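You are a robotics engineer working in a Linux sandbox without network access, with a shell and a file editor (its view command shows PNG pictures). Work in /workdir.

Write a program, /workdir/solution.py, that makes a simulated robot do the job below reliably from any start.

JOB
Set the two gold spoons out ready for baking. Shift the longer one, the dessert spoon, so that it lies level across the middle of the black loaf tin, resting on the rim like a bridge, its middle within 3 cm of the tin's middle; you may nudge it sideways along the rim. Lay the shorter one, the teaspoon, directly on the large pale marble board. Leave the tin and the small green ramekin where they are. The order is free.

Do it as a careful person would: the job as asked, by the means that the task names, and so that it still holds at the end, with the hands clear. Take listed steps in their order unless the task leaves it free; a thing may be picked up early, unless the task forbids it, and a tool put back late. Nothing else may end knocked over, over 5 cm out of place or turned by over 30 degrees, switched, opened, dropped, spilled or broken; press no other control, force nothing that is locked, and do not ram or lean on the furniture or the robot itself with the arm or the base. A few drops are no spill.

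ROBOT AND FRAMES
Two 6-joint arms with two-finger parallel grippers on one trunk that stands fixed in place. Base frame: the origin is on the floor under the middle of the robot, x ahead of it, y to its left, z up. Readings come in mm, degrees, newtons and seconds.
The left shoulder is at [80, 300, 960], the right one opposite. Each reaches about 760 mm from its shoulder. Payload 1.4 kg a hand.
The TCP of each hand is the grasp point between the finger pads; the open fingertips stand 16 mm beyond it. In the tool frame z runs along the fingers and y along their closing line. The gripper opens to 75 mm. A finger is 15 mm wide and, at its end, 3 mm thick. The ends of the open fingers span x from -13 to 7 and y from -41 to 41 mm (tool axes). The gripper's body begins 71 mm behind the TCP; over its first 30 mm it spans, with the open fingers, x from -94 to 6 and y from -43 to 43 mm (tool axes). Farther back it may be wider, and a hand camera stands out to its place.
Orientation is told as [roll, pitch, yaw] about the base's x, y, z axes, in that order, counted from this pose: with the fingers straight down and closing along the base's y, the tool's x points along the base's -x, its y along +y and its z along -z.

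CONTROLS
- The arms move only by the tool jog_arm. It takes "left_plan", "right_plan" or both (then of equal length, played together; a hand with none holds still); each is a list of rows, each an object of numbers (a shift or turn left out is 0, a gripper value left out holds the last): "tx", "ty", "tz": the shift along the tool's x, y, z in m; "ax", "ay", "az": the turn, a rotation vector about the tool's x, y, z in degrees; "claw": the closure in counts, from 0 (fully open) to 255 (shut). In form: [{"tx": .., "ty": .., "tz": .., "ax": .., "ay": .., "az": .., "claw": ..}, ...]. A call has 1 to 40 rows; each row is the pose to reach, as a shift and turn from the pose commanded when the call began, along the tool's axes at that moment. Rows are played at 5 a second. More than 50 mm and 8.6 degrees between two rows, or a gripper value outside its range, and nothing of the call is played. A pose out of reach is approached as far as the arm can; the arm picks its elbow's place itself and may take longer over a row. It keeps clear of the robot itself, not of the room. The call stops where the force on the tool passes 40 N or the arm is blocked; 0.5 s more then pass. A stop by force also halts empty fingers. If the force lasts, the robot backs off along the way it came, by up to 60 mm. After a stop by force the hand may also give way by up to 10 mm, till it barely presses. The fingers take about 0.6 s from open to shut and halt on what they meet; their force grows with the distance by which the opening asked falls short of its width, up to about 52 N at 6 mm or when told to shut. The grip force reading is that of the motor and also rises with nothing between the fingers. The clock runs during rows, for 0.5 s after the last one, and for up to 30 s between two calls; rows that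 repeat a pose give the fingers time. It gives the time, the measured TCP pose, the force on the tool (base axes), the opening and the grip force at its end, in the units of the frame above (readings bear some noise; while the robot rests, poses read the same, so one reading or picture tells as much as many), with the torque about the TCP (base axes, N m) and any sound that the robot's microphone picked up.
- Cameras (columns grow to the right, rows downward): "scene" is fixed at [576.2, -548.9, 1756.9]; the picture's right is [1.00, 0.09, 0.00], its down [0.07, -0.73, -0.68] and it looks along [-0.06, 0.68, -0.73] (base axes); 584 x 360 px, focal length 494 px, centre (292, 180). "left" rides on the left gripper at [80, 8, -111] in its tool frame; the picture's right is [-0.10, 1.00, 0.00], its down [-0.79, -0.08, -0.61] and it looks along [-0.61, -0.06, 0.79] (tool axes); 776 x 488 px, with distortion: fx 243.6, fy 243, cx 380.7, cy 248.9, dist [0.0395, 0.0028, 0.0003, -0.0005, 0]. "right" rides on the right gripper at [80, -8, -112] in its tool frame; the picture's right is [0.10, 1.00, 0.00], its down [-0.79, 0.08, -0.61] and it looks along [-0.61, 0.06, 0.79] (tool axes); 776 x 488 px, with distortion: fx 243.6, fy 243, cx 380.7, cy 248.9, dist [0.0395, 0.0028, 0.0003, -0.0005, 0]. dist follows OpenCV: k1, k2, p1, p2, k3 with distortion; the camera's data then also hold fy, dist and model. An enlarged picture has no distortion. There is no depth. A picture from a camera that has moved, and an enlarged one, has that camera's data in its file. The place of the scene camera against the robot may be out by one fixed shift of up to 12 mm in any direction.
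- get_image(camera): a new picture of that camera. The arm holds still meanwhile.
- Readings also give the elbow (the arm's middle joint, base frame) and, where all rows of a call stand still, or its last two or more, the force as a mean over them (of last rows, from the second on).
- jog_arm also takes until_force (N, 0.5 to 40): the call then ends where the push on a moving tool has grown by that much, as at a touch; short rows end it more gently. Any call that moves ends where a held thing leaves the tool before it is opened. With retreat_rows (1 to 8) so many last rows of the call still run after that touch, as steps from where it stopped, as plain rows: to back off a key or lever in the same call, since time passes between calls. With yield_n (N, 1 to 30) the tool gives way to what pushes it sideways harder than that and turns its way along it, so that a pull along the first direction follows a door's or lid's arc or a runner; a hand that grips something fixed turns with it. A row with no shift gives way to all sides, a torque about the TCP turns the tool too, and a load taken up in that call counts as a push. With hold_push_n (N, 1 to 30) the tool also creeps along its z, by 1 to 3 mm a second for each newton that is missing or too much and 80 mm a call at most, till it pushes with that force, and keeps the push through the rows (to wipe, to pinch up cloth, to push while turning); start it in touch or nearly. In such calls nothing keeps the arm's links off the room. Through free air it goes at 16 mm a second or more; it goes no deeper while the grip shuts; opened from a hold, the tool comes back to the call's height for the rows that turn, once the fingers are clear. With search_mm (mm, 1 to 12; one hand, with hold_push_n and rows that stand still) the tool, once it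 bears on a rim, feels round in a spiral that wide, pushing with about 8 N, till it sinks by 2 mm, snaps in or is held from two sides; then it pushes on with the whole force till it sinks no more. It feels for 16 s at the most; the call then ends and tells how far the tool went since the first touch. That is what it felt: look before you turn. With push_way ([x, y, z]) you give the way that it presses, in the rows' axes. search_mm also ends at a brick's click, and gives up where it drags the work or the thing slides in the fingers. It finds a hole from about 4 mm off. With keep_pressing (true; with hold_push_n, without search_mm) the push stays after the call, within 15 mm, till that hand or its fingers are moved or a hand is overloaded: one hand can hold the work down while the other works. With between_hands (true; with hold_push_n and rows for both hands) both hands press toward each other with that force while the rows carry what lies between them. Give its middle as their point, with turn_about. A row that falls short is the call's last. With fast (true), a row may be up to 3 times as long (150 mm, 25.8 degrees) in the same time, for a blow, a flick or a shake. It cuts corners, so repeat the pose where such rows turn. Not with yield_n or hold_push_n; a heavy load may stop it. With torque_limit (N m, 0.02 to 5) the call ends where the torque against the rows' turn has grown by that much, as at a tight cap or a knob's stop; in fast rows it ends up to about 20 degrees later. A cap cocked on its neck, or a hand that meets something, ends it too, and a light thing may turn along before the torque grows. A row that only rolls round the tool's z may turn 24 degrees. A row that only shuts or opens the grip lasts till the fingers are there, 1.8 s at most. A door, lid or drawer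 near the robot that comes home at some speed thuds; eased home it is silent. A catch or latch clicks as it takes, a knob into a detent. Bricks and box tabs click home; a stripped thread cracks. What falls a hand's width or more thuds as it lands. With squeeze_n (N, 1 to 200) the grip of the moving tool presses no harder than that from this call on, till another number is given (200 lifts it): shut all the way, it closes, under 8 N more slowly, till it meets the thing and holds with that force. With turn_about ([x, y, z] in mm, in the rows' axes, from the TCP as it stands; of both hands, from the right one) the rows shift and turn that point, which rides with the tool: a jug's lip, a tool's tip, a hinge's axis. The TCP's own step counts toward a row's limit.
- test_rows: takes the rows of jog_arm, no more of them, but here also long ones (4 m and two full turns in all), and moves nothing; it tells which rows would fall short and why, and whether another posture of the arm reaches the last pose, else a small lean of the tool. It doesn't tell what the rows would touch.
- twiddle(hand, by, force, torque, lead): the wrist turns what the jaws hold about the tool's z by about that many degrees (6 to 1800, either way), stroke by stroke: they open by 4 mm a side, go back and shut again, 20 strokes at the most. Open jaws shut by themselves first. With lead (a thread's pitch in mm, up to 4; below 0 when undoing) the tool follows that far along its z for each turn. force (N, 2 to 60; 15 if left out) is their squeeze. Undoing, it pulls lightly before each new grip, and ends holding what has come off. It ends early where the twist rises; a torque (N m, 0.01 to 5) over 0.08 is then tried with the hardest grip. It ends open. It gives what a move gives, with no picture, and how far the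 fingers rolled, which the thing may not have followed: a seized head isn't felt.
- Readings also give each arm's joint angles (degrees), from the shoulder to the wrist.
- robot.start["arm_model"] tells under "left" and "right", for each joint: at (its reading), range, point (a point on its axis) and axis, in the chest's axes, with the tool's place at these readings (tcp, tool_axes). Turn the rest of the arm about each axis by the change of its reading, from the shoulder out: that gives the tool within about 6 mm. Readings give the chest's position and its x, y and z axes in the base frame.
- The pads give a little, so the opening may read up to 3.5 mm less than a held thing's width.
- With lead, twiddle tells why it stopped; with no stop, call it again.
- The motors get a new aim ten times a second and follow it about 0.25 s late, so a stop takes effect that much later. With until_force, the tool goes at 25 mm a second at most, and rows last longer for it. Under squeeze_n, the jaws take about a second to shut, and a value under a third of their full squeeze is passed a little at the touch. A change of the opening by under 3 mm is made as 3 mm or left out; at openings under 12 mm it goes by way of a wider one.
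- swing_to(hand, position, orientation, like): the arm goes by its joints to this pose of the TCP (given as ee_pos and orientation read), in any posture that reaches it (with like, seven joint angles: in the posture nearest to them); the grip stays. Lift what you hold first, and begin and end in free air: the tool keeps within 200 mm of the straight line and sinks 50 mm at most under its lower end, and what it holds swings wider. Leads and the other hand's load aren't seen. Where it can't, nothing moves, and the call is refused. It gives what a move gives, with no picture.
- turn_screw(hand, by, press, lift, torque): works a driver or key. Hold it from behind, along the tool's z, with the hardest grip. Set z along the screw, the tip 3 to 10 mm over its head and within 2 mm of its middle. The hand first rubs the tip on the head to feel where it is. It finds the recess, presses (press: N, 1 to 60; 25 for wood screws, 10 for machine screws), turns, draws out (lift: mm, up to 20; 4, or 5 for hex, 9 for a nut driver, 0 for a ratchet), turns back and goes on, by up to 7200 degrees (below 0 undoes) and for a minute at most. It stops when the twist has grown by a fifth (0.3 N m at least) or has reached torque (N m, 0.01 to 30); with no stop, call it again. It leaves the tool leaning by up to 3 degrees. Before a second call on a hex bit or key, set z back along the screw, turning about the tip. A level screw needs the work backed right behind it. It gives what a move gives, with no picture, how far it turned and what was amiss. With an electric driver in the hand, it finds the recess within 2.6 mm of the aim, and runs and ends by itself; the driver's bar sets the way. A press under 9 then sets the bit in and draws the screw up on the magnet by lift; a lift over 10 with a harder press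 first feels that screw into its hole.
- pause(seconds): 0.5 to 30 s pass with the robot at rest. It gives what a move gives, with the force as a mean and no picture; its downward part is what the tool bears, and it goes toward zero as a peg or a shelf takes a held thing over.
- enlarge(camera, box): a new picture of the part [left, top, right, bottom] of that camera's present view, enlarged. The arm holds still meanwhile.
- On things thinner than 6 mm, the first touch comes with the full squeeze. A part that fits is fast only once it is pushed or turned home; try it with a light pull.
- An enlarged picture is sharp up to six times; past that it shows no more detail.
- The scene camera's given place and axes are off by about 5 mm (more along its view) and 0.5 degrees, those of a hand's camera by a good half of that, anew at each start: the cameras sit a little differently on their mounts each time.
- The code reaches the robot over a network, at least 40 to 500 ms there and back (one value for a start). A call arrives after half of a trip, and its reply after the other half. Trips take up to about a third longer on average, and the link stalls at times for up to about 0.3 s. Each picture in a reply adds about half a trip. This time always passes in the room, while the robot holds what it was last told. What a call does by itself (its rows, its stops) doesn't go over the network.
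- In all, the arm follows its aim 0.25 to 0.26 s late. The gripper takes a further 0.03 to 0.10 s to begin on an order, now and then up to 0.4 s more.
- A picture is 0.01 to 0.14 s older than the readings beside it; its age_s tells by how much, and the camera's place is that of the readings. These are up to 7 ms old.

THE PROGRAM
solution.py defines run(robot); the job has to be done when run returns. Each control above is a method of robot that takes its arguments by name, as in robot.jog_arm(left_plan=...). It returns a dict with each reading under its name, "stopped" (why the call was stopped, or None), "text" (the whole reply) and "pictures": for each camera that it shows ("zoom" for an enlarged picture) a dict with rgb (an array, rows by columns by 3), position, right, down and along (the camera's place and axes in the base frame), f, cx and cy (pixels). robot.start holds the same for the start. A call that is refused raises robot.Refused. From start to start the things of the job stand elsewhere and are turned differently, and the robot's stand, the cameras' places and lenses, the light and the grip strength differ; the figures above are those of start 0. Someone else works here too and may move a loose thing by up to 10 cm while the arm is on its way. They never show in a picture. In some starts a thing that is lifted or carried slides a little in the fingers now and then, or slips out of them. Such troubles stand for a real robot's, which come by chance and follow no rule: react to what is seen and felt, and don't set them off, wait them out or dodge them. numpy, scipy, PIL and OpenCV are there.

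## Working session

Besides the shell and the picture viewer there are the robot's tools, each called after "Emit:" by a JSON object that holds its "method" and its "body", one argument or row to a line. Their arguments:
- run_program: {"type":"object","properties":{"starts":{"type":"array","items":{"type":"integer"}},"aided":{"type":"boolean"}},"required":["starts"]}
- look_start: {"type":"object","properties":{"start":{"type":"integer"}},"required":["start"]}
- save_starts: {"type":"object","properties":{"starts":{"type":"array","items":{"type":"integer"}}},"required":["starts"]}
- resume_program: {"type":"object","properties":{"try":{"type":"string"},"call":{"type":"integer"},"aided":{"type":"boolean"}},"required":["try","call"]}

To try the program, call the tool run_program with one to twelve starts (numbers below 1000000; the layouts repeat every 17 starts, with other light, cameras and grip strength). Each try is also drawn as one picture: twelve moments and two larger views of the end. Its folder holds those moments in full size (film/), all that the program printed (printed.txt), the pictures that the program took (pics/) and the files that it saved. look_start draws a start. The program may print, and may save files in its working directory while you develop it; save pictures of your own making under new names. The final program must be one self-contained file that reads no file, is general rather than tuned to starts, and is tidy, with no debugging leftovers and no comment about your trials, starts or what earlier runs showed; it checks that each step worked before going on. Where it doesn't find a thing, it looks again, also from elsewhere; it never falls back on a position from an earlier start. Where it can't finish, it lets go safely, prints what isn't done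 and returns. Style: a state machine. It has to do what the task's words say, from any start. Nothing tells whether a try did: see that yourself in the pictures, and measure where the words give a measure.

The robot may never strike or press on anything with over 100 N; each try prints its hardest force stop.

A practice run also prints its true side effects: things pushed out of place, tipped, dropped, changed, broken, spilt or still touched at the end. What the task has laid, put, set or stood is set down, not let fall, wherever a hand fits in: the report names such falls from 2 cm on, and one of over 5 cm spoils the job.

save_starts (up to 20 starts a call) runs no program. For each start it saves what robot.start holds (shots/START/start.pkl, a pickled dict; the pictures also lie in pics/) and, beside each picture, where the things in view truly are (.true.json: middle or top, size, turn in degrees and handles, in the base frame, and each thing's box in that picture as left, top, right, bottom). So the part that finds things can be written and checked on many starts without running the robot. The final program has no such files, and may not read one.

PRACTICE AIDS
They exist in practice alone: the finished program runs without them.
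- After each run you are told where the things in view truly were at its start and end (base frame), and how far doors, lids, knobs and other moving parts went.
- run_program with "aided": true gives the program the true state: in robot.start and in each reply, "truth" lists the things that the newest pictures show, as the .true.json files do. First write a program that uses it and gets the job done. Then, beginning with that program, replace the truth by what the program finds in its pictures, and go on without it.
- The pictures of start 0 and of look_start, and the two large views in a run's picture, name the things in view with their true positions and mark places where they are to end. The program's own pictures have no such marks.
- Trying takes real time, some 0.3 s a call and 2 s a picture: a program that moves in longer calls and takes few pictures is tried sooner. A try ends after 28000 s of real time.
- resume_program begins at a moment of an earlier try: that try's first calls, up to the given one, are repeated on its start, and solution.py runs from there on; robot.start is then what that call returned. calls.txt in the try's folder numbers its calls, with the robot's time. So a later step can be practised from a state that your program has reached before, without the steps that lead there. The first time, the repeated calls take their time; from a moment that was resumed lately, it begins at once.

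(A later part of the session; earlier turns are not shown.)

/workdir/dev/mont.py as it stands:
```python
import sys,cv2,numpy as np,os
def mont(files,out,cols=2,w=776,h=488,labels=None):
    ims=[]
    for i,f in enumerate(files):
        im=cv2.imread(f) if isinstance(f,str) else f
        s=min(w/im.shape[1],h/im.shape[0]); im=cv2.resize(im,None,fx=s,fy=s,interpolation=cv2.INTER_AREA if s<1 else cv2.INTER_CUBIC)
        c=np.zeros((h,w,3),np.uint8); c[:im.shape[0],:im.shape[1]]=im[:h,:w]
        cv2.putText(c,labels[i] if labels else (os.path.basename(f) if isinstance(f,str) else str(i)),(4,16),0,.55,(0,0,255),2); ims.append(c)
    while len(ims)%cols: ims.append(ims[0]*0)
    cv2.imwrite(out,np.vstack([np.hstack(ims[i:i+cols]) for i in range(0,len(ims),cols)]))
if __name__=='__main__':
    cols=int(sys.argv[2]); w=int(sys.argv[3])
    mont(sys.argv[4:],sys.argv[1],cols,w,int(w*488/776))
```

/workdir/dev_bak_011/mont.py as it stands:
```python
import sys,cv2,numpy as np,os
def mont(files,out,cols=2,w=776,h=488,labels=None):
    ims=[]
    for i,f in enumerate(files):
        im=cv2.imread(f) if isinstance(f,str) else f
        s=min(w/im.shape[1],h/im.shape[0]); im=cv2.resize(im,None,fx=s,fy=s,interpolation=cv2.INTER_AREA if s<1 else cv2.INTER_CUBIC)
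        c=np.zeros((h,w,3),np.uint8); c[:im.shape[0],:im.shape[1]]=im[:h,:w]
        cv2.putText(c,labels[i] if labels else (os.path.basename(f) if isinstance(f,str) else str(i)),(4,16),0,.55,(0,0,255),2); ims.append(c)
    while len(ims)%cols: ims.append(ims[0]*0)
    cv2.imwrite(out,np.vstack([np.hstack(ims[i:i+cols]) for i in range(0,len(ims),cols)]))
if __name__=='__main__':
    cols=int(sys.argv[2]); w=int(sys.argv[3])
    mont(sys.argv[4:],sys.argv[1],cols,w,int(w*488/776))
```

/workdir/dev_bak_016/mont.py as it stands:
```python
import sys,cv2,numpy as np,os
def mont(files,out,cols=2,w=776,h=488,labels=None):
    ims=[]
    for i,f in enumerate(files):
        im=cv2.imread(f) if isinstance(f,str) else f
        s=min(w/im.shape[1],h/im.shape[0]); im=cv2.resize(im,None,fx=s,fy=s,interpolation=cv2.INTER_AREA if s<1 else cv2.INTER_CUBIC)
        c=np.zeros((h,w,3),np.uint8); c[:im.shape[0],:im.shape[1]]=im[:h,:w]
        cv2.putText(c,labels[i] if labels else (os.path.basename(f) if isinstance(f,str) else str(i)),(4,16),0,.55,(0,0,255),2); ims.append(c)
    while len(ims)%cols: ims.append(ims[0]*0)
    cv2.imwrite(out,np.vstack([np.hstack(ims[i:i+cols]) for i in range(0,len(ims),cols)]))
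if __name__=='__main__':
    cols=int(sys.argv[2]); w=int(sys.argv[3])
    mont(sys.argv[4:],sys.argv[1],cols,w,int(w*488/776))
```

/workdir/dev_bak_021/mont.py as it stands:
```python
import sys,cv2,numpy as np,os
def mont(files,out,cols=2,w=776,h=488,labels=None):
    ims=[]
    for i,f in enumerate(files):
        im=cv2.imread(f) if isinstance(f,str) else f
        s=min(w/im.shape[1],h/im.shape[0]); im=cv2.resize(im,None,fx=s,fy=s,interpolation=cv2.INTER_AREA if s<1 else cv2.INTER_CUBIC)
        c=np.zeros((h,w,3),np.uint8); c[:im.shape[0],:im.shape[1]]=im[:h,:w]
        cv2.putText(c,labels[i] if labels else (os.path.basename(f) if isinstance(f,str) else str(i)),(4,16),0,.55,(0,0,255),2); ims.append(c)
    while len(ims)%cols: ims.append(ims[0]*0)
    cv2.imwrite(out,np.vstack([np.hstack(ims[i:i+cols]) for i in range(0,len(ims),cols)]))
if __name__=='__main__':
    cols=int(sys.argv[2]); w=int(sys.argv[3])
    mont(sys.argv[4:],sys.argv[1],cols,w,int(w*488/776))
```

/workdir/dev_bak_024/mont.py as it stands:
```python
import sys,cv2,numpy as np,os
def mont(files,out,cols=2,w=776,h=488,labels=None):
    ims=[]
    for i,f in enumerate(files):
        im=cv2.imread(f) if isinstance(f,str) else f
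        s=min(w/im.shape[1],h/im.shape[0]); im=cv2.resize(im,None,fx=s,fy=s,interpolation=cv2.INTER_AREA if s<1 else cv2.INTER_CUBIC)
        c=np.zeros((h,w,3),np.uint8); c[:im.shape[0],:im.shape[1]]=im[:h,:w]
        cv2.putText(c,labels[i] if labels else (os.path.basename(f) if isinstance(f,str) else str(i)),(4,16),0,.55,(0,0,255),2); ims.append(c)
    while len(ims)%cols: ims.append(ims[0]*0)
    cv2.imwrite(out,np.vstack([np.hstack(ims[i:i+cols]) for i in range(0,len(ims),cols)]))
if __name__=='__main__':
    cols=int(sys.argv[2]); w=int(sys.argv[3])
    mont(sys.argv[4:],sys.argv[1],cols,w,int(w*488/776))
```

Emit:
{"method": "run_program", "body": {
  "starts": [340017,41235,77778,123458,250005,608,90909,31416,271828,555555,141421,8675]
}}

```text
start 340017: the program ran to its end; ended at 143 s after 89 calls; force stops 0; side effects: none; picture: runs/028_start340017/film.png
truly, at the start (base frame, mm): dessert spoon middle [579.0, -22.0, 999.0], turned 89.0 degrees; loaf tin middle [580.0, 63.0, 961.0], turned 89.0 degrees; teaspoon middle [595.0, 263.0, 972.0], turned 89.0 degrees; marble pastry board middle [672.0, 141.0, 918.0], turned 2.0 degrees; ramekin middle [595.0, 263.0, 947.0], turned -1.0 degrees
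truly, at the end (base frame, mm): dessert spoon middle [579.0, 62.0, 999.0], turned 88.0 degrees; loaf tin middle [580.0, 63.0, 961.0], turned 89.0 degrees; teaspoon middle [704.0, 308.0, 929.0], turned 87.0 degrees; marble pastry board middle [672.0, 141.0, 918.0], turned 2.0 degrees; ramekin middle [595.0, 263.0, 947.0], turned -1.0 degrees
truly, parts that move: radio tuning knob turns from 0 (shut) to 240 (open) degrees: 0 at the start, 0 to 0 on the way, 0 at the end; radio volume knob turns from 0 (shut) to 210 (open) degrees: 0 at the start, 0 to 0 on the way, 0 at the end
Done: the dessert spoon lies across the middle of the tin.
Done: the teaspoon lies on the board.

start 41235: the program ran to its end; ended at 128 s after 88 calls; force stops 0; side effects: none; picture: runs/028_start41235/film.png
truly, at the start (base frame, mm): dessert spoon middle [528.0, -10.0, 999.0], turned 76.0 degrees; loaf tin middle [548.0, 73.0, 961.0], turned 76.0 degrees; teaspoon middle [605.0, 265.0, 972.0], turned 77.0 degrees; marble pastry board middle [654.0, 130.0, 918.0], turned -10.0 degrees; ramekin middle [604.0, 265.0, 947.0], turned -14.0 degrees; dishwasher door middle [549.0, 85.0, 524.0], turned to 0.0 degrees (shut 0.0, open 88.0)
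truly, at the end (base frame, mm): dessert spoon middle [546.0, 76.0, 999.0], turned 76.0 degrees; loaf tin middle [548.0, 73.0, 961.0], turned 76.0 degrees; teaspoon middle [621.0, 332.0, 929.0], turned 75.0 degrees; marble pastry board middle [654.0, 130.0, 918.0], turned -11.0 degrees; ramekin middle [604.0, 265.0, 947.0], turned -14.0 degrees
truly, parts that move: dishwasher door turns from 0 (shut) to 88 (open) degrees: 0 at the start, 0 to 0 on the way, 0 at the end; radio volume knob turns from 0 (shut) to 210 (open) degrees: 0 at the start, 0 to 0 on the way, 0 at the end; radio tuning knob turns from 0 (shut) to 240 (open) degrees: 0 at the start, 0 to 0 on the way, 0 at the end
Done: the dessert spoon lies across the middle of the tin.
Done: the teaspoon lies on the board.

start 77778: the program ran to its end; ended at 118 s after 86 calls; force stops 0; side effects: none; picture: runs/028_start77778/film.png
truly, at the start (base frame, mm): dessert spoon middle [578.0, -72.0, 999.0], turned -60.0 degrees; loaf tin middle [621.0, -145.0, 961.0], turned -60.0 degrees; teaspoon middle [713.0, -323.0, 972.0], turned -60.0 degrees; marble pastry board middle [583.0, -260.0, 918.0], turned -147.0 degrees; dishwasher door middle [505.0, -365.0, 524.0], turned to 0.0 degrees (shut 0.0, open 88.0); ramekin middle [713.0, -323.0, 947.0], turned -150.0 degrees
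truly, at the end (base frame, mm): dessert spoon middle [623.0, -145.0, 999.0], turned -60.0 degrees; loaf tin middle [621.0, -145.0, 961.0], turned -60.0 degrees; teaspoon middle [582.0, -344.0, 929.0], turned -58.0 degrees; marble pastry board middle [583.0, -260.0, 918.0], turned -147.0 degrees
truly, parts that move: dishwasher door turns from 0 (shut) to 88 (open) degrees: 0 at the start, 0 to 0 on the way, 0 at the end; radio volume knob turns from 0 (shut) to 210 (open) degrees: 0 at the start, 0 to 0 on the way, 0 at the end; radio tuning knob turns from 0 (shut) to 240 (open) degrees: 0 at the start, 0 to 0 on the way, 0 at the end
Done: the dessert spoon lies across the middle of the tin.
Done: the teaspoon lies on the board.

start 123458: the program ran to its end; ended at 119 s after 88 calls; force stops 0; side effects: none; picture: runs/028_start123458/film.png
truly, at the start (base frame, mm): dessert spoon middle [600.0, -152.0, 999.0], turned 125.0 degrees; loaf tin middle [551.0, -82.0, 961.0], turned 125.0 degrees; teaspoon middle [445.0, 88.0, 972.0], turned 125.0 degrees; marble pastry board middle [579.0, 35.0, 918.0], turned 38.0 degrees; ramekin middle [445.0, 88.0, 947.0], turned 35.0 degrees; radio volume knob middle [700.0, 314.0, 1042.0], turned to 0.0 degrees (shut 0.0, open 210.0); dishwasher door middle [505.0, -82.0, 524.0], turned to 0.0 degrees (shut 0.0, open 88.0)
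truly, at the end (base frame, mm): dessert spoon middle [549.0, -82.0, 999.0], turned 124.0 degrees; loaf tin middle [551.0, -82.0, 961.0], turned 125.0 degrees; teaspoon middle [539.0, 183.0, 929.0], turned 111.0 degrees; marble pastry board middle [579.0, 35.0, 918.0], turned 38.0 degrees; ramekin middle [445.0, 88.0, 947.0], turned 35.0 degrees
truly, parts that move: radio volume knob turns from 0 (shut) to 210 (open) degrees: 0 at the start, 0 to 0 on the way, 0 at the end; dishwasher door turns from 0 (shut) to 88 (open) degrees: 0 at the start, 0 to 0 on the way, 0 at the end; radio tuning knob turns from 0 (shut) to 240 (open) degrees: 0 at the start, 0 to 0 on the way, 0 at the end
Done: the dessert spoon lies across the middle of the tin.
Done: the teaspoon lies on the board.

start 250005: the program ran to its end; ended at 142 s after 87 calls; force stops 0; side effects: none; picture: runs/028_start250005/film.png
truly, at the start (base frame, mm): dessert spoon middle [578.0, -72.0, 999.0], turned -60.0 degrees; loaf tin middle [621.0, -145.0, 961.0], turned -60.0 degrees; teaspoon middle [713.0, -323.0, 972.0], turned -60.0 degrees; marble pastry board middle [583.0, -260.0, 918.0], turned -147.0 degrees; dishwasher door middle [505.0, -365.0, 524.0], turned to 0.0 degrees (shut 0.0, open 88.0); ramekin middle [713.0, -323.0, 947.0], turned -150.0 degrees
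truly, at the end (base frame, mm): dessert spoon middle [621.0, -144.0, 999.0], turned -60.0 degrees; loaf tin middle [621.0, -145.0, 961.0], turned -60.0 degrees; teaspoon middle [590.0, -354.0, 929.0], turned -46.0 degrees; marble pastry board middle [583.0, -260.0, 918.0], turned -147.0 degrees
truly, parts that move: dishwasher door turns from 0 (shut) to 88 (open) degrees: 0 at the start, 0 to 0 on the way, 0 at the end; radio volume knob turns from 0 (shut) to 210 (open) degrees: 0 at the start, 0 to 0 on the way, 0 at the end; radio tuning knob turns from 0 (shut) to 240 (open) degrees: 0 at the start, 0 to 0 on the way, 0 at the end
Done: the dessert spoon lies across the middle of the tin.
Done: the teaspoon lies on the board.

start 608: the program ran to its end; ended at 125 s after 86 calls; force stops 0; side effects: none; picture: runs/028_start608/film.png
truly, at the start (base frame, mm): dessert spoon middle [528.0, -49.0, 999.0], turned 80.0 degrees; loaf tin middle [542.0, 35.0, 961.0], turned 80.0 degrees; teaspoon middle [586.0, 231.0, 972.0], turned 80.0 degrees; marble pastry board middle [644.0, 99.0, 918.0], turned -7.0 degrees; ramekin middle [585.0, 231.0, 947.0], turned -10.0 degrees
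truly, at the end (base frame, mm): dessert spoon middle [540.0, 36.0, 999.0], turned 81.0 degrees; loaf tin middle [542.0, 35.0, 961.0], turned 80.0 degrees; teaspoon middle [712.0, 239.0, 929.0], turned 68.0 degrees; marble pastry board middle [644.0, 99.0, 918.0], turned -7.0 degrees; ramekin middle [585.0, 231.0, 947.0], turned -10.0 degrees
truly, parts that move: radio volume knob turns from 0 (shut) to 210 (open) degrees: 0 at the start, 0 to 0 on the way, 0 at the end; radio tuning knob turns from 0 (shut) to 240 (open) degrees: 0 at the start, 0 to 0 on the way, 0 at the end
Done: the dessert spoon lies across the middle of the tin.
Done: the teaspoon lies on the board.

start 90909: the program ran to its end; ended at 128 s after 90 calls; force stops 0; side effects: none; picture: runs/028_start90909/film.png
truly, at the start (base frame, mm): dessert spoon middle [528.0, -10.0, 999.0], turned 76.0 degrees; loaf tin middle [548.0, 73.0, 961.0], turned 76.0 degrees; teaspoon middle [605.0, 265.0, 972.0], turned 77.0 degrees; marble pastry board middle [654.0, 130.0, 918.0], turned -10.0 degrees; ramekin middle [604.0, 265.0, 947.0], turned -14.0 degrees; dishwasher door middle [549.0, 85.0, 524.0], turned to 0.0 degrees (shut 0.0, open 88.0)
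truly, at the end (base frame, mm): dessert spoon middle [545.0, 74.0, 999.0], turned 76.0 degrees; loaf tin middle [548.0, 73.0, 961.0], turned 76.0 degrees; teaspoon middle [605.0, 325.0, 929.0], turned 87.0 degrees; marble pastry board middle [654.0, 130.0, 918.0], turned -11.0 degrees; ramekin middle [604.0, 265.0, 947.0], turned -14.0 degrees
truly, parts that move: dishwasher door turns from 0 (shut) to 88 (open) degrees: 0 at the start, 0 to 0 on the way, 0 at the end; radio volume knob turns from 0 (shut) to 210 (open) degrees: 0 at the start, 0 to 0 on the way, 0 at the end; radio tuning knob turns from 0 (shut) to 240 (open) degrees: 0 at the start, 0 to 0 on the way, 0 at the end
Done: the dessert spoon lies across the middle of the tin.
Done: the teaspoon lies on the board.

start 31416: the program ran to its end; ended at 128 s after 92 calls; force stops 0; side effects: none; picture: runs/028_start31416/film.png
truly, at the start (base frame, mm): dessert spoon middle [579.0, -22.0, 999.0], turned 89.0 degrees; loaf tin middle [580.0, 63.0, 961.0], turned 89.0 degrees; teaspoon middle [595.0, 263.0, 972.0], turned 89.0 degrees; marble pastry board middle [672.0, 141.0, 918.0], turned 2.0 degrees; ramekin middle [595.0, 263.0, 947.0], turned -1.0 degrees
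truly, at the end (base frame, mm): dessert spoon middle [579.0, 61.0, 999.0], turned 89.0 degrees; loaf tin middle [580.0, 63.0, 961.0], turned 89.0 degrees; teaspoon middle [707.0, 302.0, 929.0], turned 87.0 degrees; marble pastry board middle [672.0, 141.0, 918.0], turned 2.0 degrees; ramekin middle [595.0, 263.0, 947.0], turned -1.0 degrees
truly, parts that move: radio tuning knob turns from 0 (shut) to 240 (open) degrees: 0 at the start, 0 to 0 on the way, 0 at the end; radio volume knob turns from 0 (shut) to 210 (open) degrees: 0 at the start, 0 to 0 on the way, 0 at the end
Done: the dessert spoon lies across the middle of the tin.
Done: the teaspoon lies on the board.

start 271828: the program ran to its end; ended at 124 s after 88 calls; force stops 0; side effects: none; picture: runs/028_start271828/film.png
truly, at the start (base frame, mm): dessert spoon middle [639.0, -176.0, 999.0], turned 125.0 degrees; loaf tin middle [589.0, -107.0, 961.0], turned 125.0 degrees; teaspoon middle [481.0, 62.0, 972.0], turned 126.0 degrees; marble pastry board middle [616.0, 11.0, 918.0], turned 39.0 degrees; ramekin middle [481.0, 62.0, 947.0], turned 35.0 degrees; radio volume knob middle [770.0, 314.0, 1042.0], turned to 0.0 degrees (shut 0.0, open 210.0); radio middle [827.0, 291.0, 972.0], turned -27.0 degrees; radio cord middle [838.0, 370.0, 964.0]
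truly, at the end (base frame, mm): dessert spoon middle [587.0, -105.0, 999.0], turned 125.0 degrees; loaf tin middle [589.0, -107.0, 961.0], turned 125.0 degrees; teaspoon middle [558.0, 149.0, 929.0], turned 114.0 degrees; marble pastry board middle [616.0, 11.0, 918.0], turned 38.0 degrees; ramekin middle [481.0, 62.0, 947.0], turned 36.0 degrees; radio volume knob middle [770.0, 314.0, 1042.0], turned to 0.0 degrees (shut 0.0, open 210.0)
truly, parts that move: radio volume knob turns from 0 (shut) to 210 (open) degrees: 0 at the start, 0 to 0 on the way, 0 at the end; radio tuning knob turns from 0 (shut) to 240 (open) degrees: 0 at the start, 0 to 0 on the way, 0 at the end
Done: the dessert spoon lies across the middle of the tin.
Done: the teaspoon lies on the board.

start 555555: the program ran to its end; ended at 111 s after 85 calls; force stops 0; side effects: none; picture: runs/028_start555555/film.png
truly, at the start (base frame, mm): dessert spoon middle [694.0, 57.0, 999.0], turned 135.0 degrees; loaf tin middle [634.0, 117.0, 961.0], turned 135.0 degrees; teaspoon middle [500.0, 266.0, 972.0], turned 135.0 degrees; marble pastry board middle [641.0, 237.0, 918.0], turned 48.0 degrees; ramekin middle [500.0, 266.0, 947.0], turned 45.0 degrees; dishwasher start button middle [720.0, 1.0, 871.0], slid to -0.0 (shut 0.0, open 2.0)
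truly, at the end (base frame, mm): dessert spoon middle [633.0, 115.0, 999.0], turned 141.0 degrees; loaf tin middle [634.0, 117.0, 961.0], turned 135.0 degrees; teaspoon middle [566.0, 366.0, 929.0], turned 121.0 degrees; marble pastry board middle [641.0, 237.0, 918.0], turned 48.0 degrees; ramekin middle [500.0, 266.0, 947.0], turned 45.0 degrees; dishwasher start button middle [720.0, 1.0, 871.0], slid to -0.0 (shut 0.0, open 2.0)
truly, parts that move: dishwasher start button slides from 0 (shut) to 2 (open) mm: -0 at the start, -0 to -0 on the way, -0 at the end; radio tuning knob turns from 0 (shut) to 240 (open) degrees: 0 at the start, 0 to 0 on the way, 0 at the end; radio volume knob turns from 0 (shut) to 210 (open) degrees: 0 at the start, 0 to 0 on the way, 0 at the end
Done: the dessert spoon lies across the middle of the tin.
Done: the teaspoon lies on the board.

start 141421: the program ran to its end; ended at 163 s after 91 calls; force stops 0; side effects: none; picture: runs/028_start141421/film.png
truly, at the start (base frame, mm): dessert spoon middle [639.0, -176.0, 999.0], turned 125.0 degrees; loaf tin middle [589.0, -107.0, 961.0], turned 125.0 degrees; teaspoon middle [481.0, 62.0, 972.0], turned 126.0 degrees; marble pastry board middle [616.0, 11.0, 918.0], turned 39.0 degrees; ramekin middle [481.0, 62.0, 947.0], turned 35.0 degrees; radio volume knob middle [770.0, 314.0, 1042.0], turned to 0.0 degrees (shut 0.0, open 210.0); radio middle [827.0, 291.0, 972.0], turned -27.0 degrees
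truly, at the end (base frame, mm): dessert spoon middle [587.0, -107.0, 999.0], turned 125.0 degrees; loaf tin middle [589.0, -107.0, 961.0], turned 125.0 degrees; teaspoon middle [561.0, 148.0, 929.0], turned 112.0 degrees; marble pastry board middle [616.0, 11.0, 918.0], turned 38.0 degrees; ramekin middle [481.0, 62.0, 947.0], turned 36.0 degrees; radio volume knob middle [770.0, 314.0, 1042.0], turned to 0.0 degrees (shut 0.0, open 210.0)
truly, parts that move: radio volume knob turns from 0 (shut) to 210 (open) degrees: 0 at the start, 0 to 0 on the way, 0 at the end; radio tuning knob turns from 0 (shut) to 240 (open) degrees: 0 at the start, 0 to 0 on the way, 0 at the end
Done: the dessert spoon lies across the middle of the tin.
Done: the teaspoon lies on the board.

start 8675: the program ran to its end; ended at 137 s after 88 calls; force stops 0; side effects: none; picture: runs/028_start8675/film.png
truly, at the start (base frame, mm): dessert spoon middle [556.0, -26.0, 999.0], turned 89.0 degrees; loaf tin middle [557.0, 59.0, 961.0], turned 89.0 degrees; teaspoon middle [572.0, 259.0, 972.0], turned 89.0 degrees; marble pastry board middle [649.0, 137.0, 918.0], turned 2.0 degrees; ramekin middle [572.0, 259.0, 947.0], turned -1.0 degrees
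truly, at the end (base frame, mm): dessert spoon middle [556.0, 59.0, 999.0], turned 89.0 degrees; loaf tin middle [557.0, 59.0, 961.0], turned 89.0 degrees; teaspoon middle [696.0, 284.0, 929.0], turned 77.0 degrees; marble pastry board middle [649.0, 137.0, 918.0], turned 2.0 degrees; ramekin middle [572.0, 259.0, 947.0], turned -1.0 degrees
truly, parts that move: radio volume knob turns from 0 (shut) to 210 (open) degrees: 0 at the start, 0 to 0 on the way, 0 at the end; radio tuning knob turns from 0 (shut) to 240 (open) degrees: 0 at the start, 0 to 0 on the way, 0 at the end
Done: the dessert spoon lies across the middle of the tin.
Done: the teaspoon lies on the board.
```

Emit:
{"method": "run_program", "body": {
  "starts": [17001,17002,17006,17007,17008,17009,17011,17014,17016]
}}

```text
start 17001: the program ran to its end; ended at 147 s after 94 calls; force stops 0; side effects: none; picture: runs/029_start17001/film.png
truly, at the start (base frame, mm): dessert spoon middle [604.0, -178.0, 999.0], turned 121.0 degrees; loaf tin middle [560.0, -106.0, 961.0], turned 121.0 degrees; teaspoon middle [466.0, 71.0, 972.0], turned 121.0 degrees; marble pastry board middle [596.0, 9.0, 918.0], turned 34.0 degrees; ramekin middle [466.0, 71.0, 947.0], turned 31.0 degrees; radio volume knob middle [700.0, 314.0, 1042.0], turned to 0.0 degrees (shut 0.0, open 210.0); radio middle [756.0, 291.0, 972.0], turned -27.0 degrees; radio cord middle [767.0, 370.0, 964.0]; dishwasher door middle [505.0, -82.0, 524.0], turned to 0.0 degrees (shut 0.0, open 88.0); radio plug middle [766.0, 398.0, 1110.0], turned -45.0 degrees; radio tuning knob middle [807.0, 259.0, 1042.0], turned to 0.0 degrees (shut 0.0, open 240.0)
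truly, at the end (base frame, mm): dessert spoon middle [558.0, -107.0, 999.0], turned 121.0 degrees; loaf tin middle [560.0, -106.0, 961.0], turned 121.0 degrees; teaspoon middle [567.0, 151.0, 929.0], turned 97.0 degrees; marble pastry board middle [596.0, 9.0, 918.0], turned 34.0 degrees; ramekin middle [466.0, 71.0, 947.0], turned 31.0 degrees; radio volume knob middle [700.0, 314.0, 1042.0], turned to 0.0 degrees (shut 0.0, open 210.0); radio middle [756.0, 291.0, 972.0], turned -27.0 degrees; radio cord middle [767.0, 370.0, 964.0]
truly, parts that move: radio volume knob turns from 0 (shut) to 210 (open) degrees: 0 at the start, 0 to 0 on the way, 0 at the end; dishwasher door turns from 0 (shut) to 88 (open) degrees: 0 at the start, 0 to 0 on the way, 0 at the end; radio tuning knob turns from 0 (shut) to 240 (open) degrees: 0 at the start, 0 to 0 on the way, 0 at the end
Done: the dessert spoon lies across the middle of the tin.
Done: the teaspoon lies on the board.

start 17002: the program ran to its end; ended at 156 s after 91 calls; force stops 0; side effects: none; picture: runs/029_start17002/film.png
truly, at the start (base frame, mm): dessert spoon middle [518.0, -97.0, 999.0], turned 82.0 degrees; loaf tin middle [530.0, -13.0, 961.0], turned 82.0 degrees; teaspoon middle [568.0, 184.0, 972.0], turned 82.0 degrees; marble pastry board middle [630.0, 54.0, 918.0], turned -5.0 degrees; ramekin middle [568.0, 184.0, 947.0], turned -8.0 degrees
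truly, at the end (base frame, mm): dessert spoon middle [527.0, -15.0, 999.0], turned 82.0 degrees; loaf tin middle [530.0, -13.0, 961.0], turned 82.0 degrees; teaspoon middle [692.0, 196.0, 929.0], turned 68.0 degrees; marble pastry board middle [630.0, 54.0, 918.0], turned -5.0 degrees; ramekin middle [568.0, 184.0, 947.0], turned -8.0 degrees
truly, parts that move: radio volume knob turns from 0 (shut) to 210 (open) degrees: 0 at the start, 0 to 0 on the way, 0 at the end; radio tuning knob turns from 0 (shut) to 240 (open) degrees: 0 at the start, 0 to 0 on the way, 0 at the end
Done: the dessert spoon lies across the middle of the tin.
Done: the teaspoon lies on the board.

start 17006: the program ran to its end; ended at 119 s after 83 calls; force stops 0; side effects: none; picture: runs/029_start17006/film.png
truly, at the start (base frame, mm): dessert spoon middle [608.0, -136.0, 999.0], turned 127.0 degrees; loaf tin middle [557.0, -68.0, 961.0], turned 127.0 degrees; teaspoon middle [446.0, 98.0, 972.0], turned 127.0 degrees; marble pastry board middle [581.0, 49.0, 918.0], turned 40.0 degrees; ramekin middle [445.0, 98.0, 947.0], turned 37.0 degrees; radio volume knob middle [700.0, 314.0, 1042.0], turned to 0.0 degrees (shut 0.0, open 210.0); dishwasher door middle [505.0, -82.0, 524.0], turned to 0.0 degrees (shut 0.0, open 88.0)
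truly, at the end (base frame, mm): dessert spoon middle [555.0, -68.0, 999.0], turned 126.0 degrees; loaf tin middle [557.0, -68.0, 961.0], turned 127.0 degrees; teaspoon middle [522.0, 195.0, 929.0], turned 113.0 degrees; marble pastry board middle [581.0, 49.0, 918.0], turned 40.0 degrees; ramekin middle [445.0, 98.0, 947.0], turned 37.0 degrees
truly, parts that move: radio volume knob turns from 0 (shut) to 210 (open) degrees: 0 at the start, 0 to 0 on the way, 0 at the end; dishwasher door turns from 0 (shut) to 88 (open) degrees: 0 at the start, 0 to 0 on the way, 0 at the end; radio tuning knob turns from 0 (shut) to 240 (open) degrees: 0 at the start, 0 to 0 on the way, 0 at the end
Done: the dessert spoon lies across the middle of the tin.
Done: the teaspoon lies on the board.

start 17007: the program ran to its end; ended at 123 s after 86 calls; force stops 0; side effects: none; picture: runs/029_start17007/film.png
truly, at the start (base frame, mm): dessert spoon middle [618.0, -190.0, 999.0], turned 104.0 degrees; loaf tin middle [597.0, -107.0, 961.0], turned 104.0 degrees; teaspoon middle [559.0, 89.0, 972.0], turned 104.0 degrees; marble pastry board middle [665.0, -8.0, 918.0], turned 17.0 degrees; ramekin middle [559.0, 89.0, 947.0], turned 14.0 degrees
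truly, at the end (base frame, mm): dessert spoon middle [594.0, -107.0, 999.0], turned 103.0 degrees; loaf tin middle [597.0, -107.0, 961.0], turned 104.0 degrees; teaspoon middle [671.0, 149.0, 929.0], turned 90.0 degrees; marble pastry board middle [665.0, -8.0, 918.0], turned 17.0 degrees; ramekin middle [559.0, 89.0, 947.0], turned 14.0 degrees
truly, parts that move: radio tuning knob turns from 0 (shut) to 240 (open) degrees: 0 at the start, 0 to 0 on the way, 0 at the end; radio volume knob turns from 0 (shut) to 210 (open) degrees: 0 at the start, 0 to 0 on the way, 0 at the end
Done: the dessert spoon lies across the middle of the tin.
Done: the teaspoon lies on the board.

start 17008: the program ran to its end; ended at 129 s after 82 calls; force stops 0; side effects: none; picture: runs/029_start17008/film.png
truly, at the start (base frame, mm): dessert spoon middle [528.0, -200.0, 999.0], turned 82.0 degrees; loaf tin middle [539.0, -116.0, 961.0], turned 82.0 degrees; teaspoon middle [576.0, 81.0, 972.0], turned 82.0 degrees; marble pastry board middle [639.0, -49.0, 918.0], turned -5.0 degrees; ramekin middle [576.0, 81.0, 947.0], turned -8.0 degrees
truly, at the end (base frame, mm): dessert spoon middle [540.0, -117.0, 999.0], turned 82.0 degrees; loaf tin middle [539.0, -116.0, 961.0], turned 82.0 degrees; teaspoon middle [676.0, 119.0, 929.0], turned 82.0 degrees; marble pastry board middle [639.0, -49.0, 918.0], turned -5.0 degrees; ramekin middle [576.0, 81.0, 947.0], turned -8.0 degrees
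truly, parts that move: radio volume knob turns from 0 (shut) to 210 (open) degrees: 0 at the start, 0 to 0 on the way, 0 at the end; radio tuning knob turns from 0 (shut) to 240 (open) degrees: 0 at the start, 0 to 0 on the way, 0 at the end
Done: the dessert spoon lies across the middle of the tin.
Done: the teaspoon lies on the board.

start 17009: the program ran to its end; ended at 130 s after 87 calls; force stops 0; side effects: none; picture: runs/029_start17009/film.png
truly, at the start (base frame, mm): dessert spoon middle [621.0, -116.0, 999.0], turned 105.0 degrees; loaf tin middle [598.0, -34.0, 961.0], turned 105.0 degrees; teaspoon middle [554.0, 161.0, 972.0], turned 106.0 degrees; marble pastry board middle [663.0, 67.0, 918.0], turned 18.0 degrees; ramekin middle [554.0, 161.0, 947.0], turned 16.0 degrees
truly, at the end (base frame, mm): dessert spoon middle [596.0, -36.0, 999.0], turned 105.0 degrees; loaf tin middle [598.0, -34.0, 961.0], turned 105.0 degrees; teaspoon middle [677.0, 211.0, 929.0], turned 81.0 degrees; marble pastry board middle [663.0, 67.0, 918.0], turned 18.0 degrees; ramekin middle [554.0, 161.0, 947.0], turned 16.0 degrees
truly, parts that move: radio tuning knob turns from 0 (shut) to 240 (open) degrees: 0 at the start, 0 to 0 on the way, 0 at the end; radio volume knob turns from 0 (shut) to 210 (open) degrees: 0 at the start, 0 to 0 on the way, 0 at the end
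Done: the dessert spoon lies across the middle of the tin.
Done: the teaspoon lies on the board.

start 17011: the program ran to its end; ended at 214 s after 123 calls; force stops 0; side effects: none; picture: runs/029_start17011/film.png
truly, at the start (base frame, mm): dessert spoon middle [607.0, -39.0, 999.0], turned 94.0 degrees; loaf tin middle [600.0, 45.0, 961.0], turned 94.0 degrees; teaspoon middle [595.0, 246.0, 972.0], turned 94.0 degrees; marble pastry board middle [684.0, 132.0, 918.0], turned 7.0 degrees; ramekin middle [595.0, 246.0, 947.0], turned 4.0 degrees
truly, at the end (base frame, mm): dessert spoon middle [600.0, 43.0, 999.0], turned 96.0 degrees; loaf tin middle [600.0, 45.0, 961.0], turned 94.0 degrees; teaspoon middle [696.0, 298.0, 929.0], turned 91.0 degrees; marble pastry board middle [684.0, 132.0, 918.0], turned 7.0 degrees; ramekin middle [595.0, 246.0, 947.0], turned 4.0 degrees
truly, parts that move: radio tuning knob turns from 0 (shut) to 240 (open) degrees: 0 at the start, 0 to 0 on the way, 0 at the end; radio volume knob turns from 0 (shut) to 210 (open) degrees: 0 at the start, 0 to 0 on the way, 0 at the end
CARRY: the left arm stopped in row 3 (left hand): the held thing left the tool; the commanded pose is now the measured one
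Done: the dessert spoon lies across the middle of the tin.
Done: the teaspoon lies on the board.

start 17014: the program ran to its end; ended at 121 s after 84 calls; force stops 0; side effects: none; picture: runs/029_start17014/film.png
truly, at the start (base frame, mm): dessert spoon middle [593.0, -131.0, 999.0], turned 97.0 degrees; loaf tin middle [581.0, -47.0, 961.0], turned 97.0 degrees; teaspoon middle [565.0, 153.0, 972.0], turned 98.0 degrees; marble pastry board middle [660.0, 44.0, 918.0], turned 10.0 degrees; ramekin middle [565.0, 153.0, 947.0], turned 8.0 degrees
truly, at the end (base frame, mm): dessert spoon middle [579.0, -45.0, 999.0], turned 97.0 degrees; loaf tin middle [581.0, -47.0, 961.0], turned 98.0 degrees; teaspoon middle [688.0, 192.0, 929.0], turned 86.0 degrees; marble pastry board middle [660.0, 44.0, 918.0], turned 10.0 degrees; ramekin middle [565.0, 153.0, 947.0], turned 8.0 degrees
truly, parts that move: radio tuning knob turns from 0 (shut) to 240 (open) degrees: 0 at the start, 0 to 0 on the way, 0 at the end; radio volume knob turns from 0 (shut) to 210 (open) degrees: 0 at the start, 0 to 0 on the way, 0 at the end
Done: the dessert spoon lies across the middle of the tin.
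Done: the teaspoon lies on the board.

start 17016: the program ran to its end; ended at 144 s after 88 calls; force stops 0; side effects: none; picture: runs/029_start17016/film.png
truly, at the start (base frame, mm): dessert spoon middle [495.0, 12.0, 999.0], turned -43.0 degrees; loaf tin middle [558.0, -45.0, 961.0], turned -43.0 degrees; teaspoon middle [698.0, -188.0, 972.0], turned -43.0 degrees; marble pastry board middle [556.0, -165.0, 918.0], turned -130.0 degrees; ramekin middle [698.0, -188.0, 947.0], turned -132.0 degrees; dishwasher door middle [505.0, -294.0, 524.0], turned to 0.0 degrees (shut 0.0, open 88.0)
truly, at the end (base frame, mm): dessert spoon middle [557.0, -44.0, 999.0], turned -42.0 degrees; loaf tin middle [558.0, -45.0, 961.0], turned -43.0 degrees; teaspoon middle [586.0, -248.0, 929.0], turned -43.0 degrees; marble pastry board middle [556.0, -165.0, 918.0], turned -130.0 degrees
truly, parts that move: dishwasher door turns from 0 (shut) to 88 (open) degrees: 0 at the start, 0 to 0 on the way, 0 at the end; radio volume knob turns from 0 (shut) to 210 (open) degrees: 0 at the start, 0 to 0 on the way, 0 at the end; radio tuning knob turns from 0 (shut) to 240 (open) degrees: 0 at the start, 0 to 0 on the way, 0 at the end
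Done: the dessert spoon lies across the middle of the tin.
Done: the teaspoon lies on the board.
```

```bash
cd /workdir; cmp solution.py runs/029_start17016/solution.py && cmp solution.py runs/028_start8675/solution.py && echo same; python3 - <<'E'
import glob,cv2,sys
sys.path.insert(0,'dev')
from mont import mont
fs=sorted(glob.glob('runs/028_*')+glob.glob('runs/029_*'))
ims=[cv2.imread(f+'/film.png')[400:600,960:1280] for f in fs]
mont(ims,'/tmp/end.jpg',5,320,200,[f.split('start')[1] for f in fs]); print(len(fs))
E
```

```text
same
21
```

View /tmp/end.jpg

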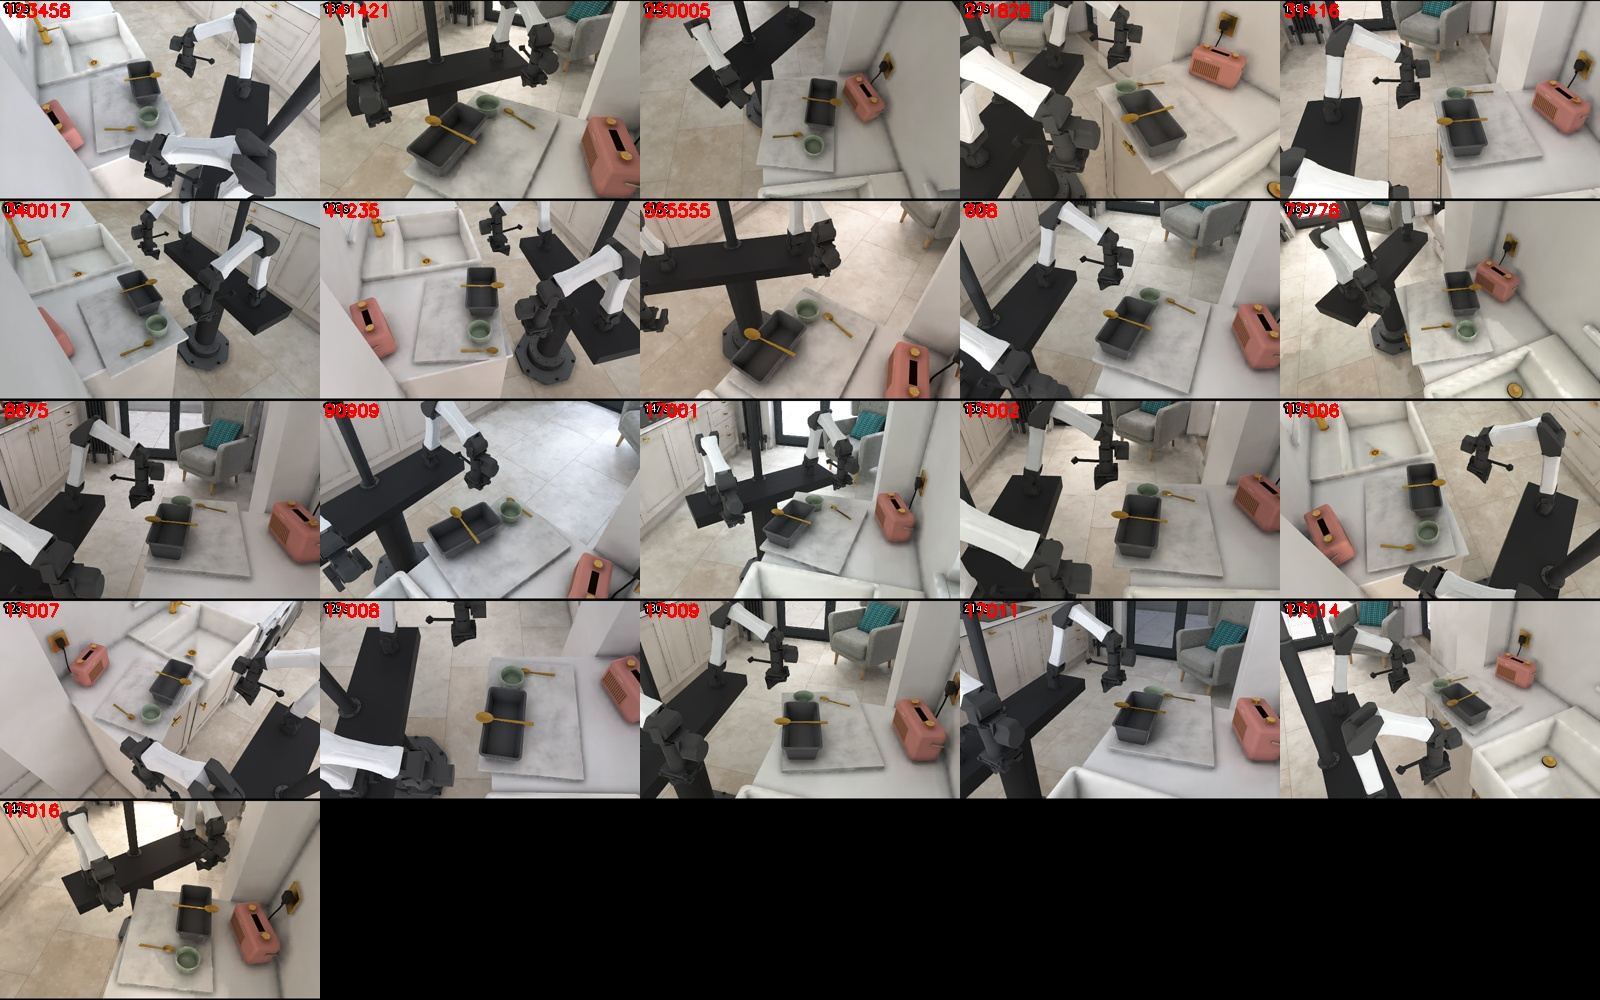

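View /workdir/runs/029_start17011/film.png

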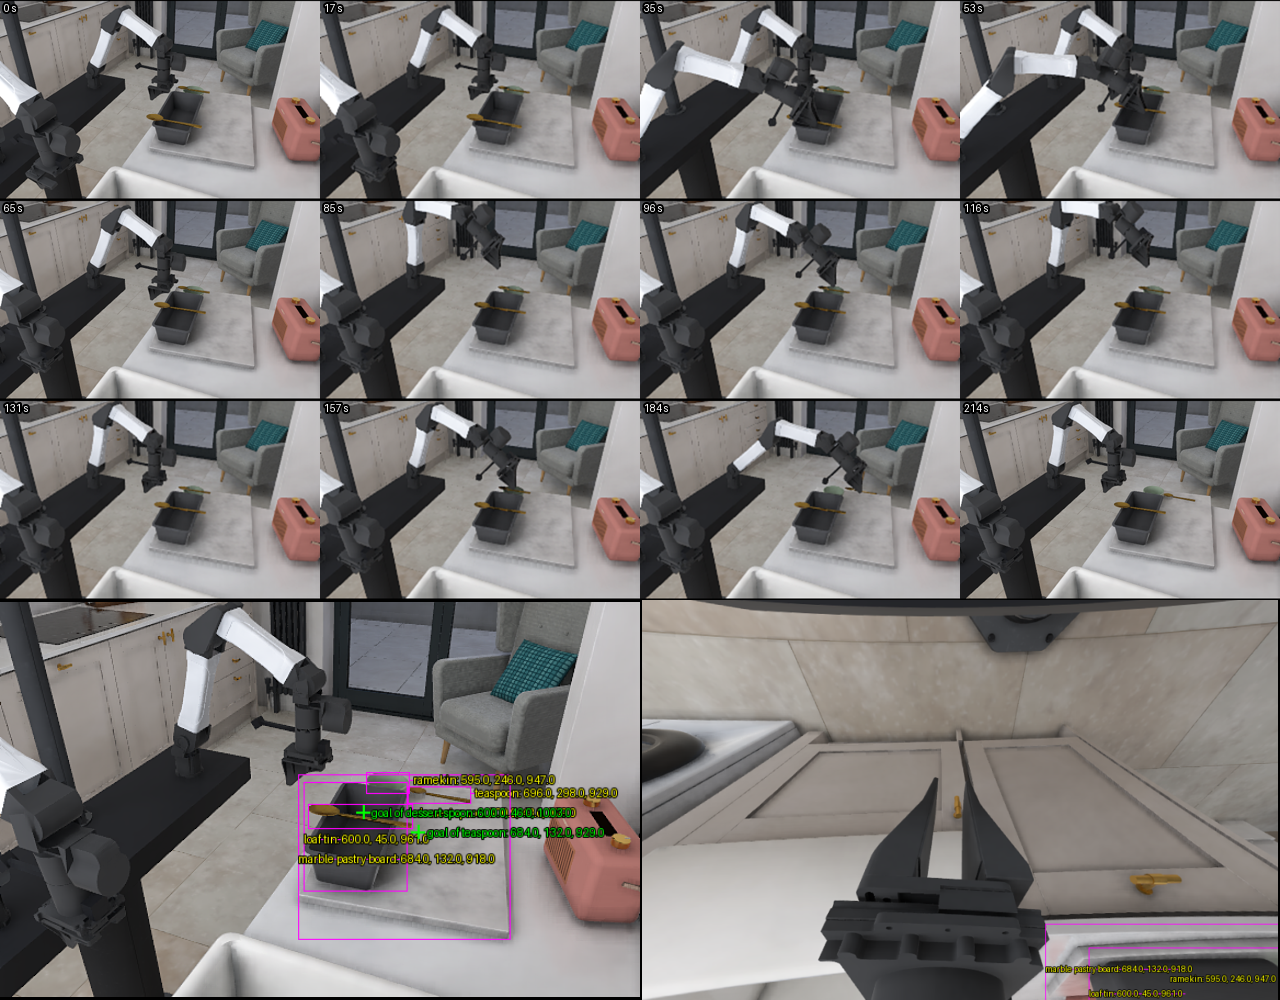

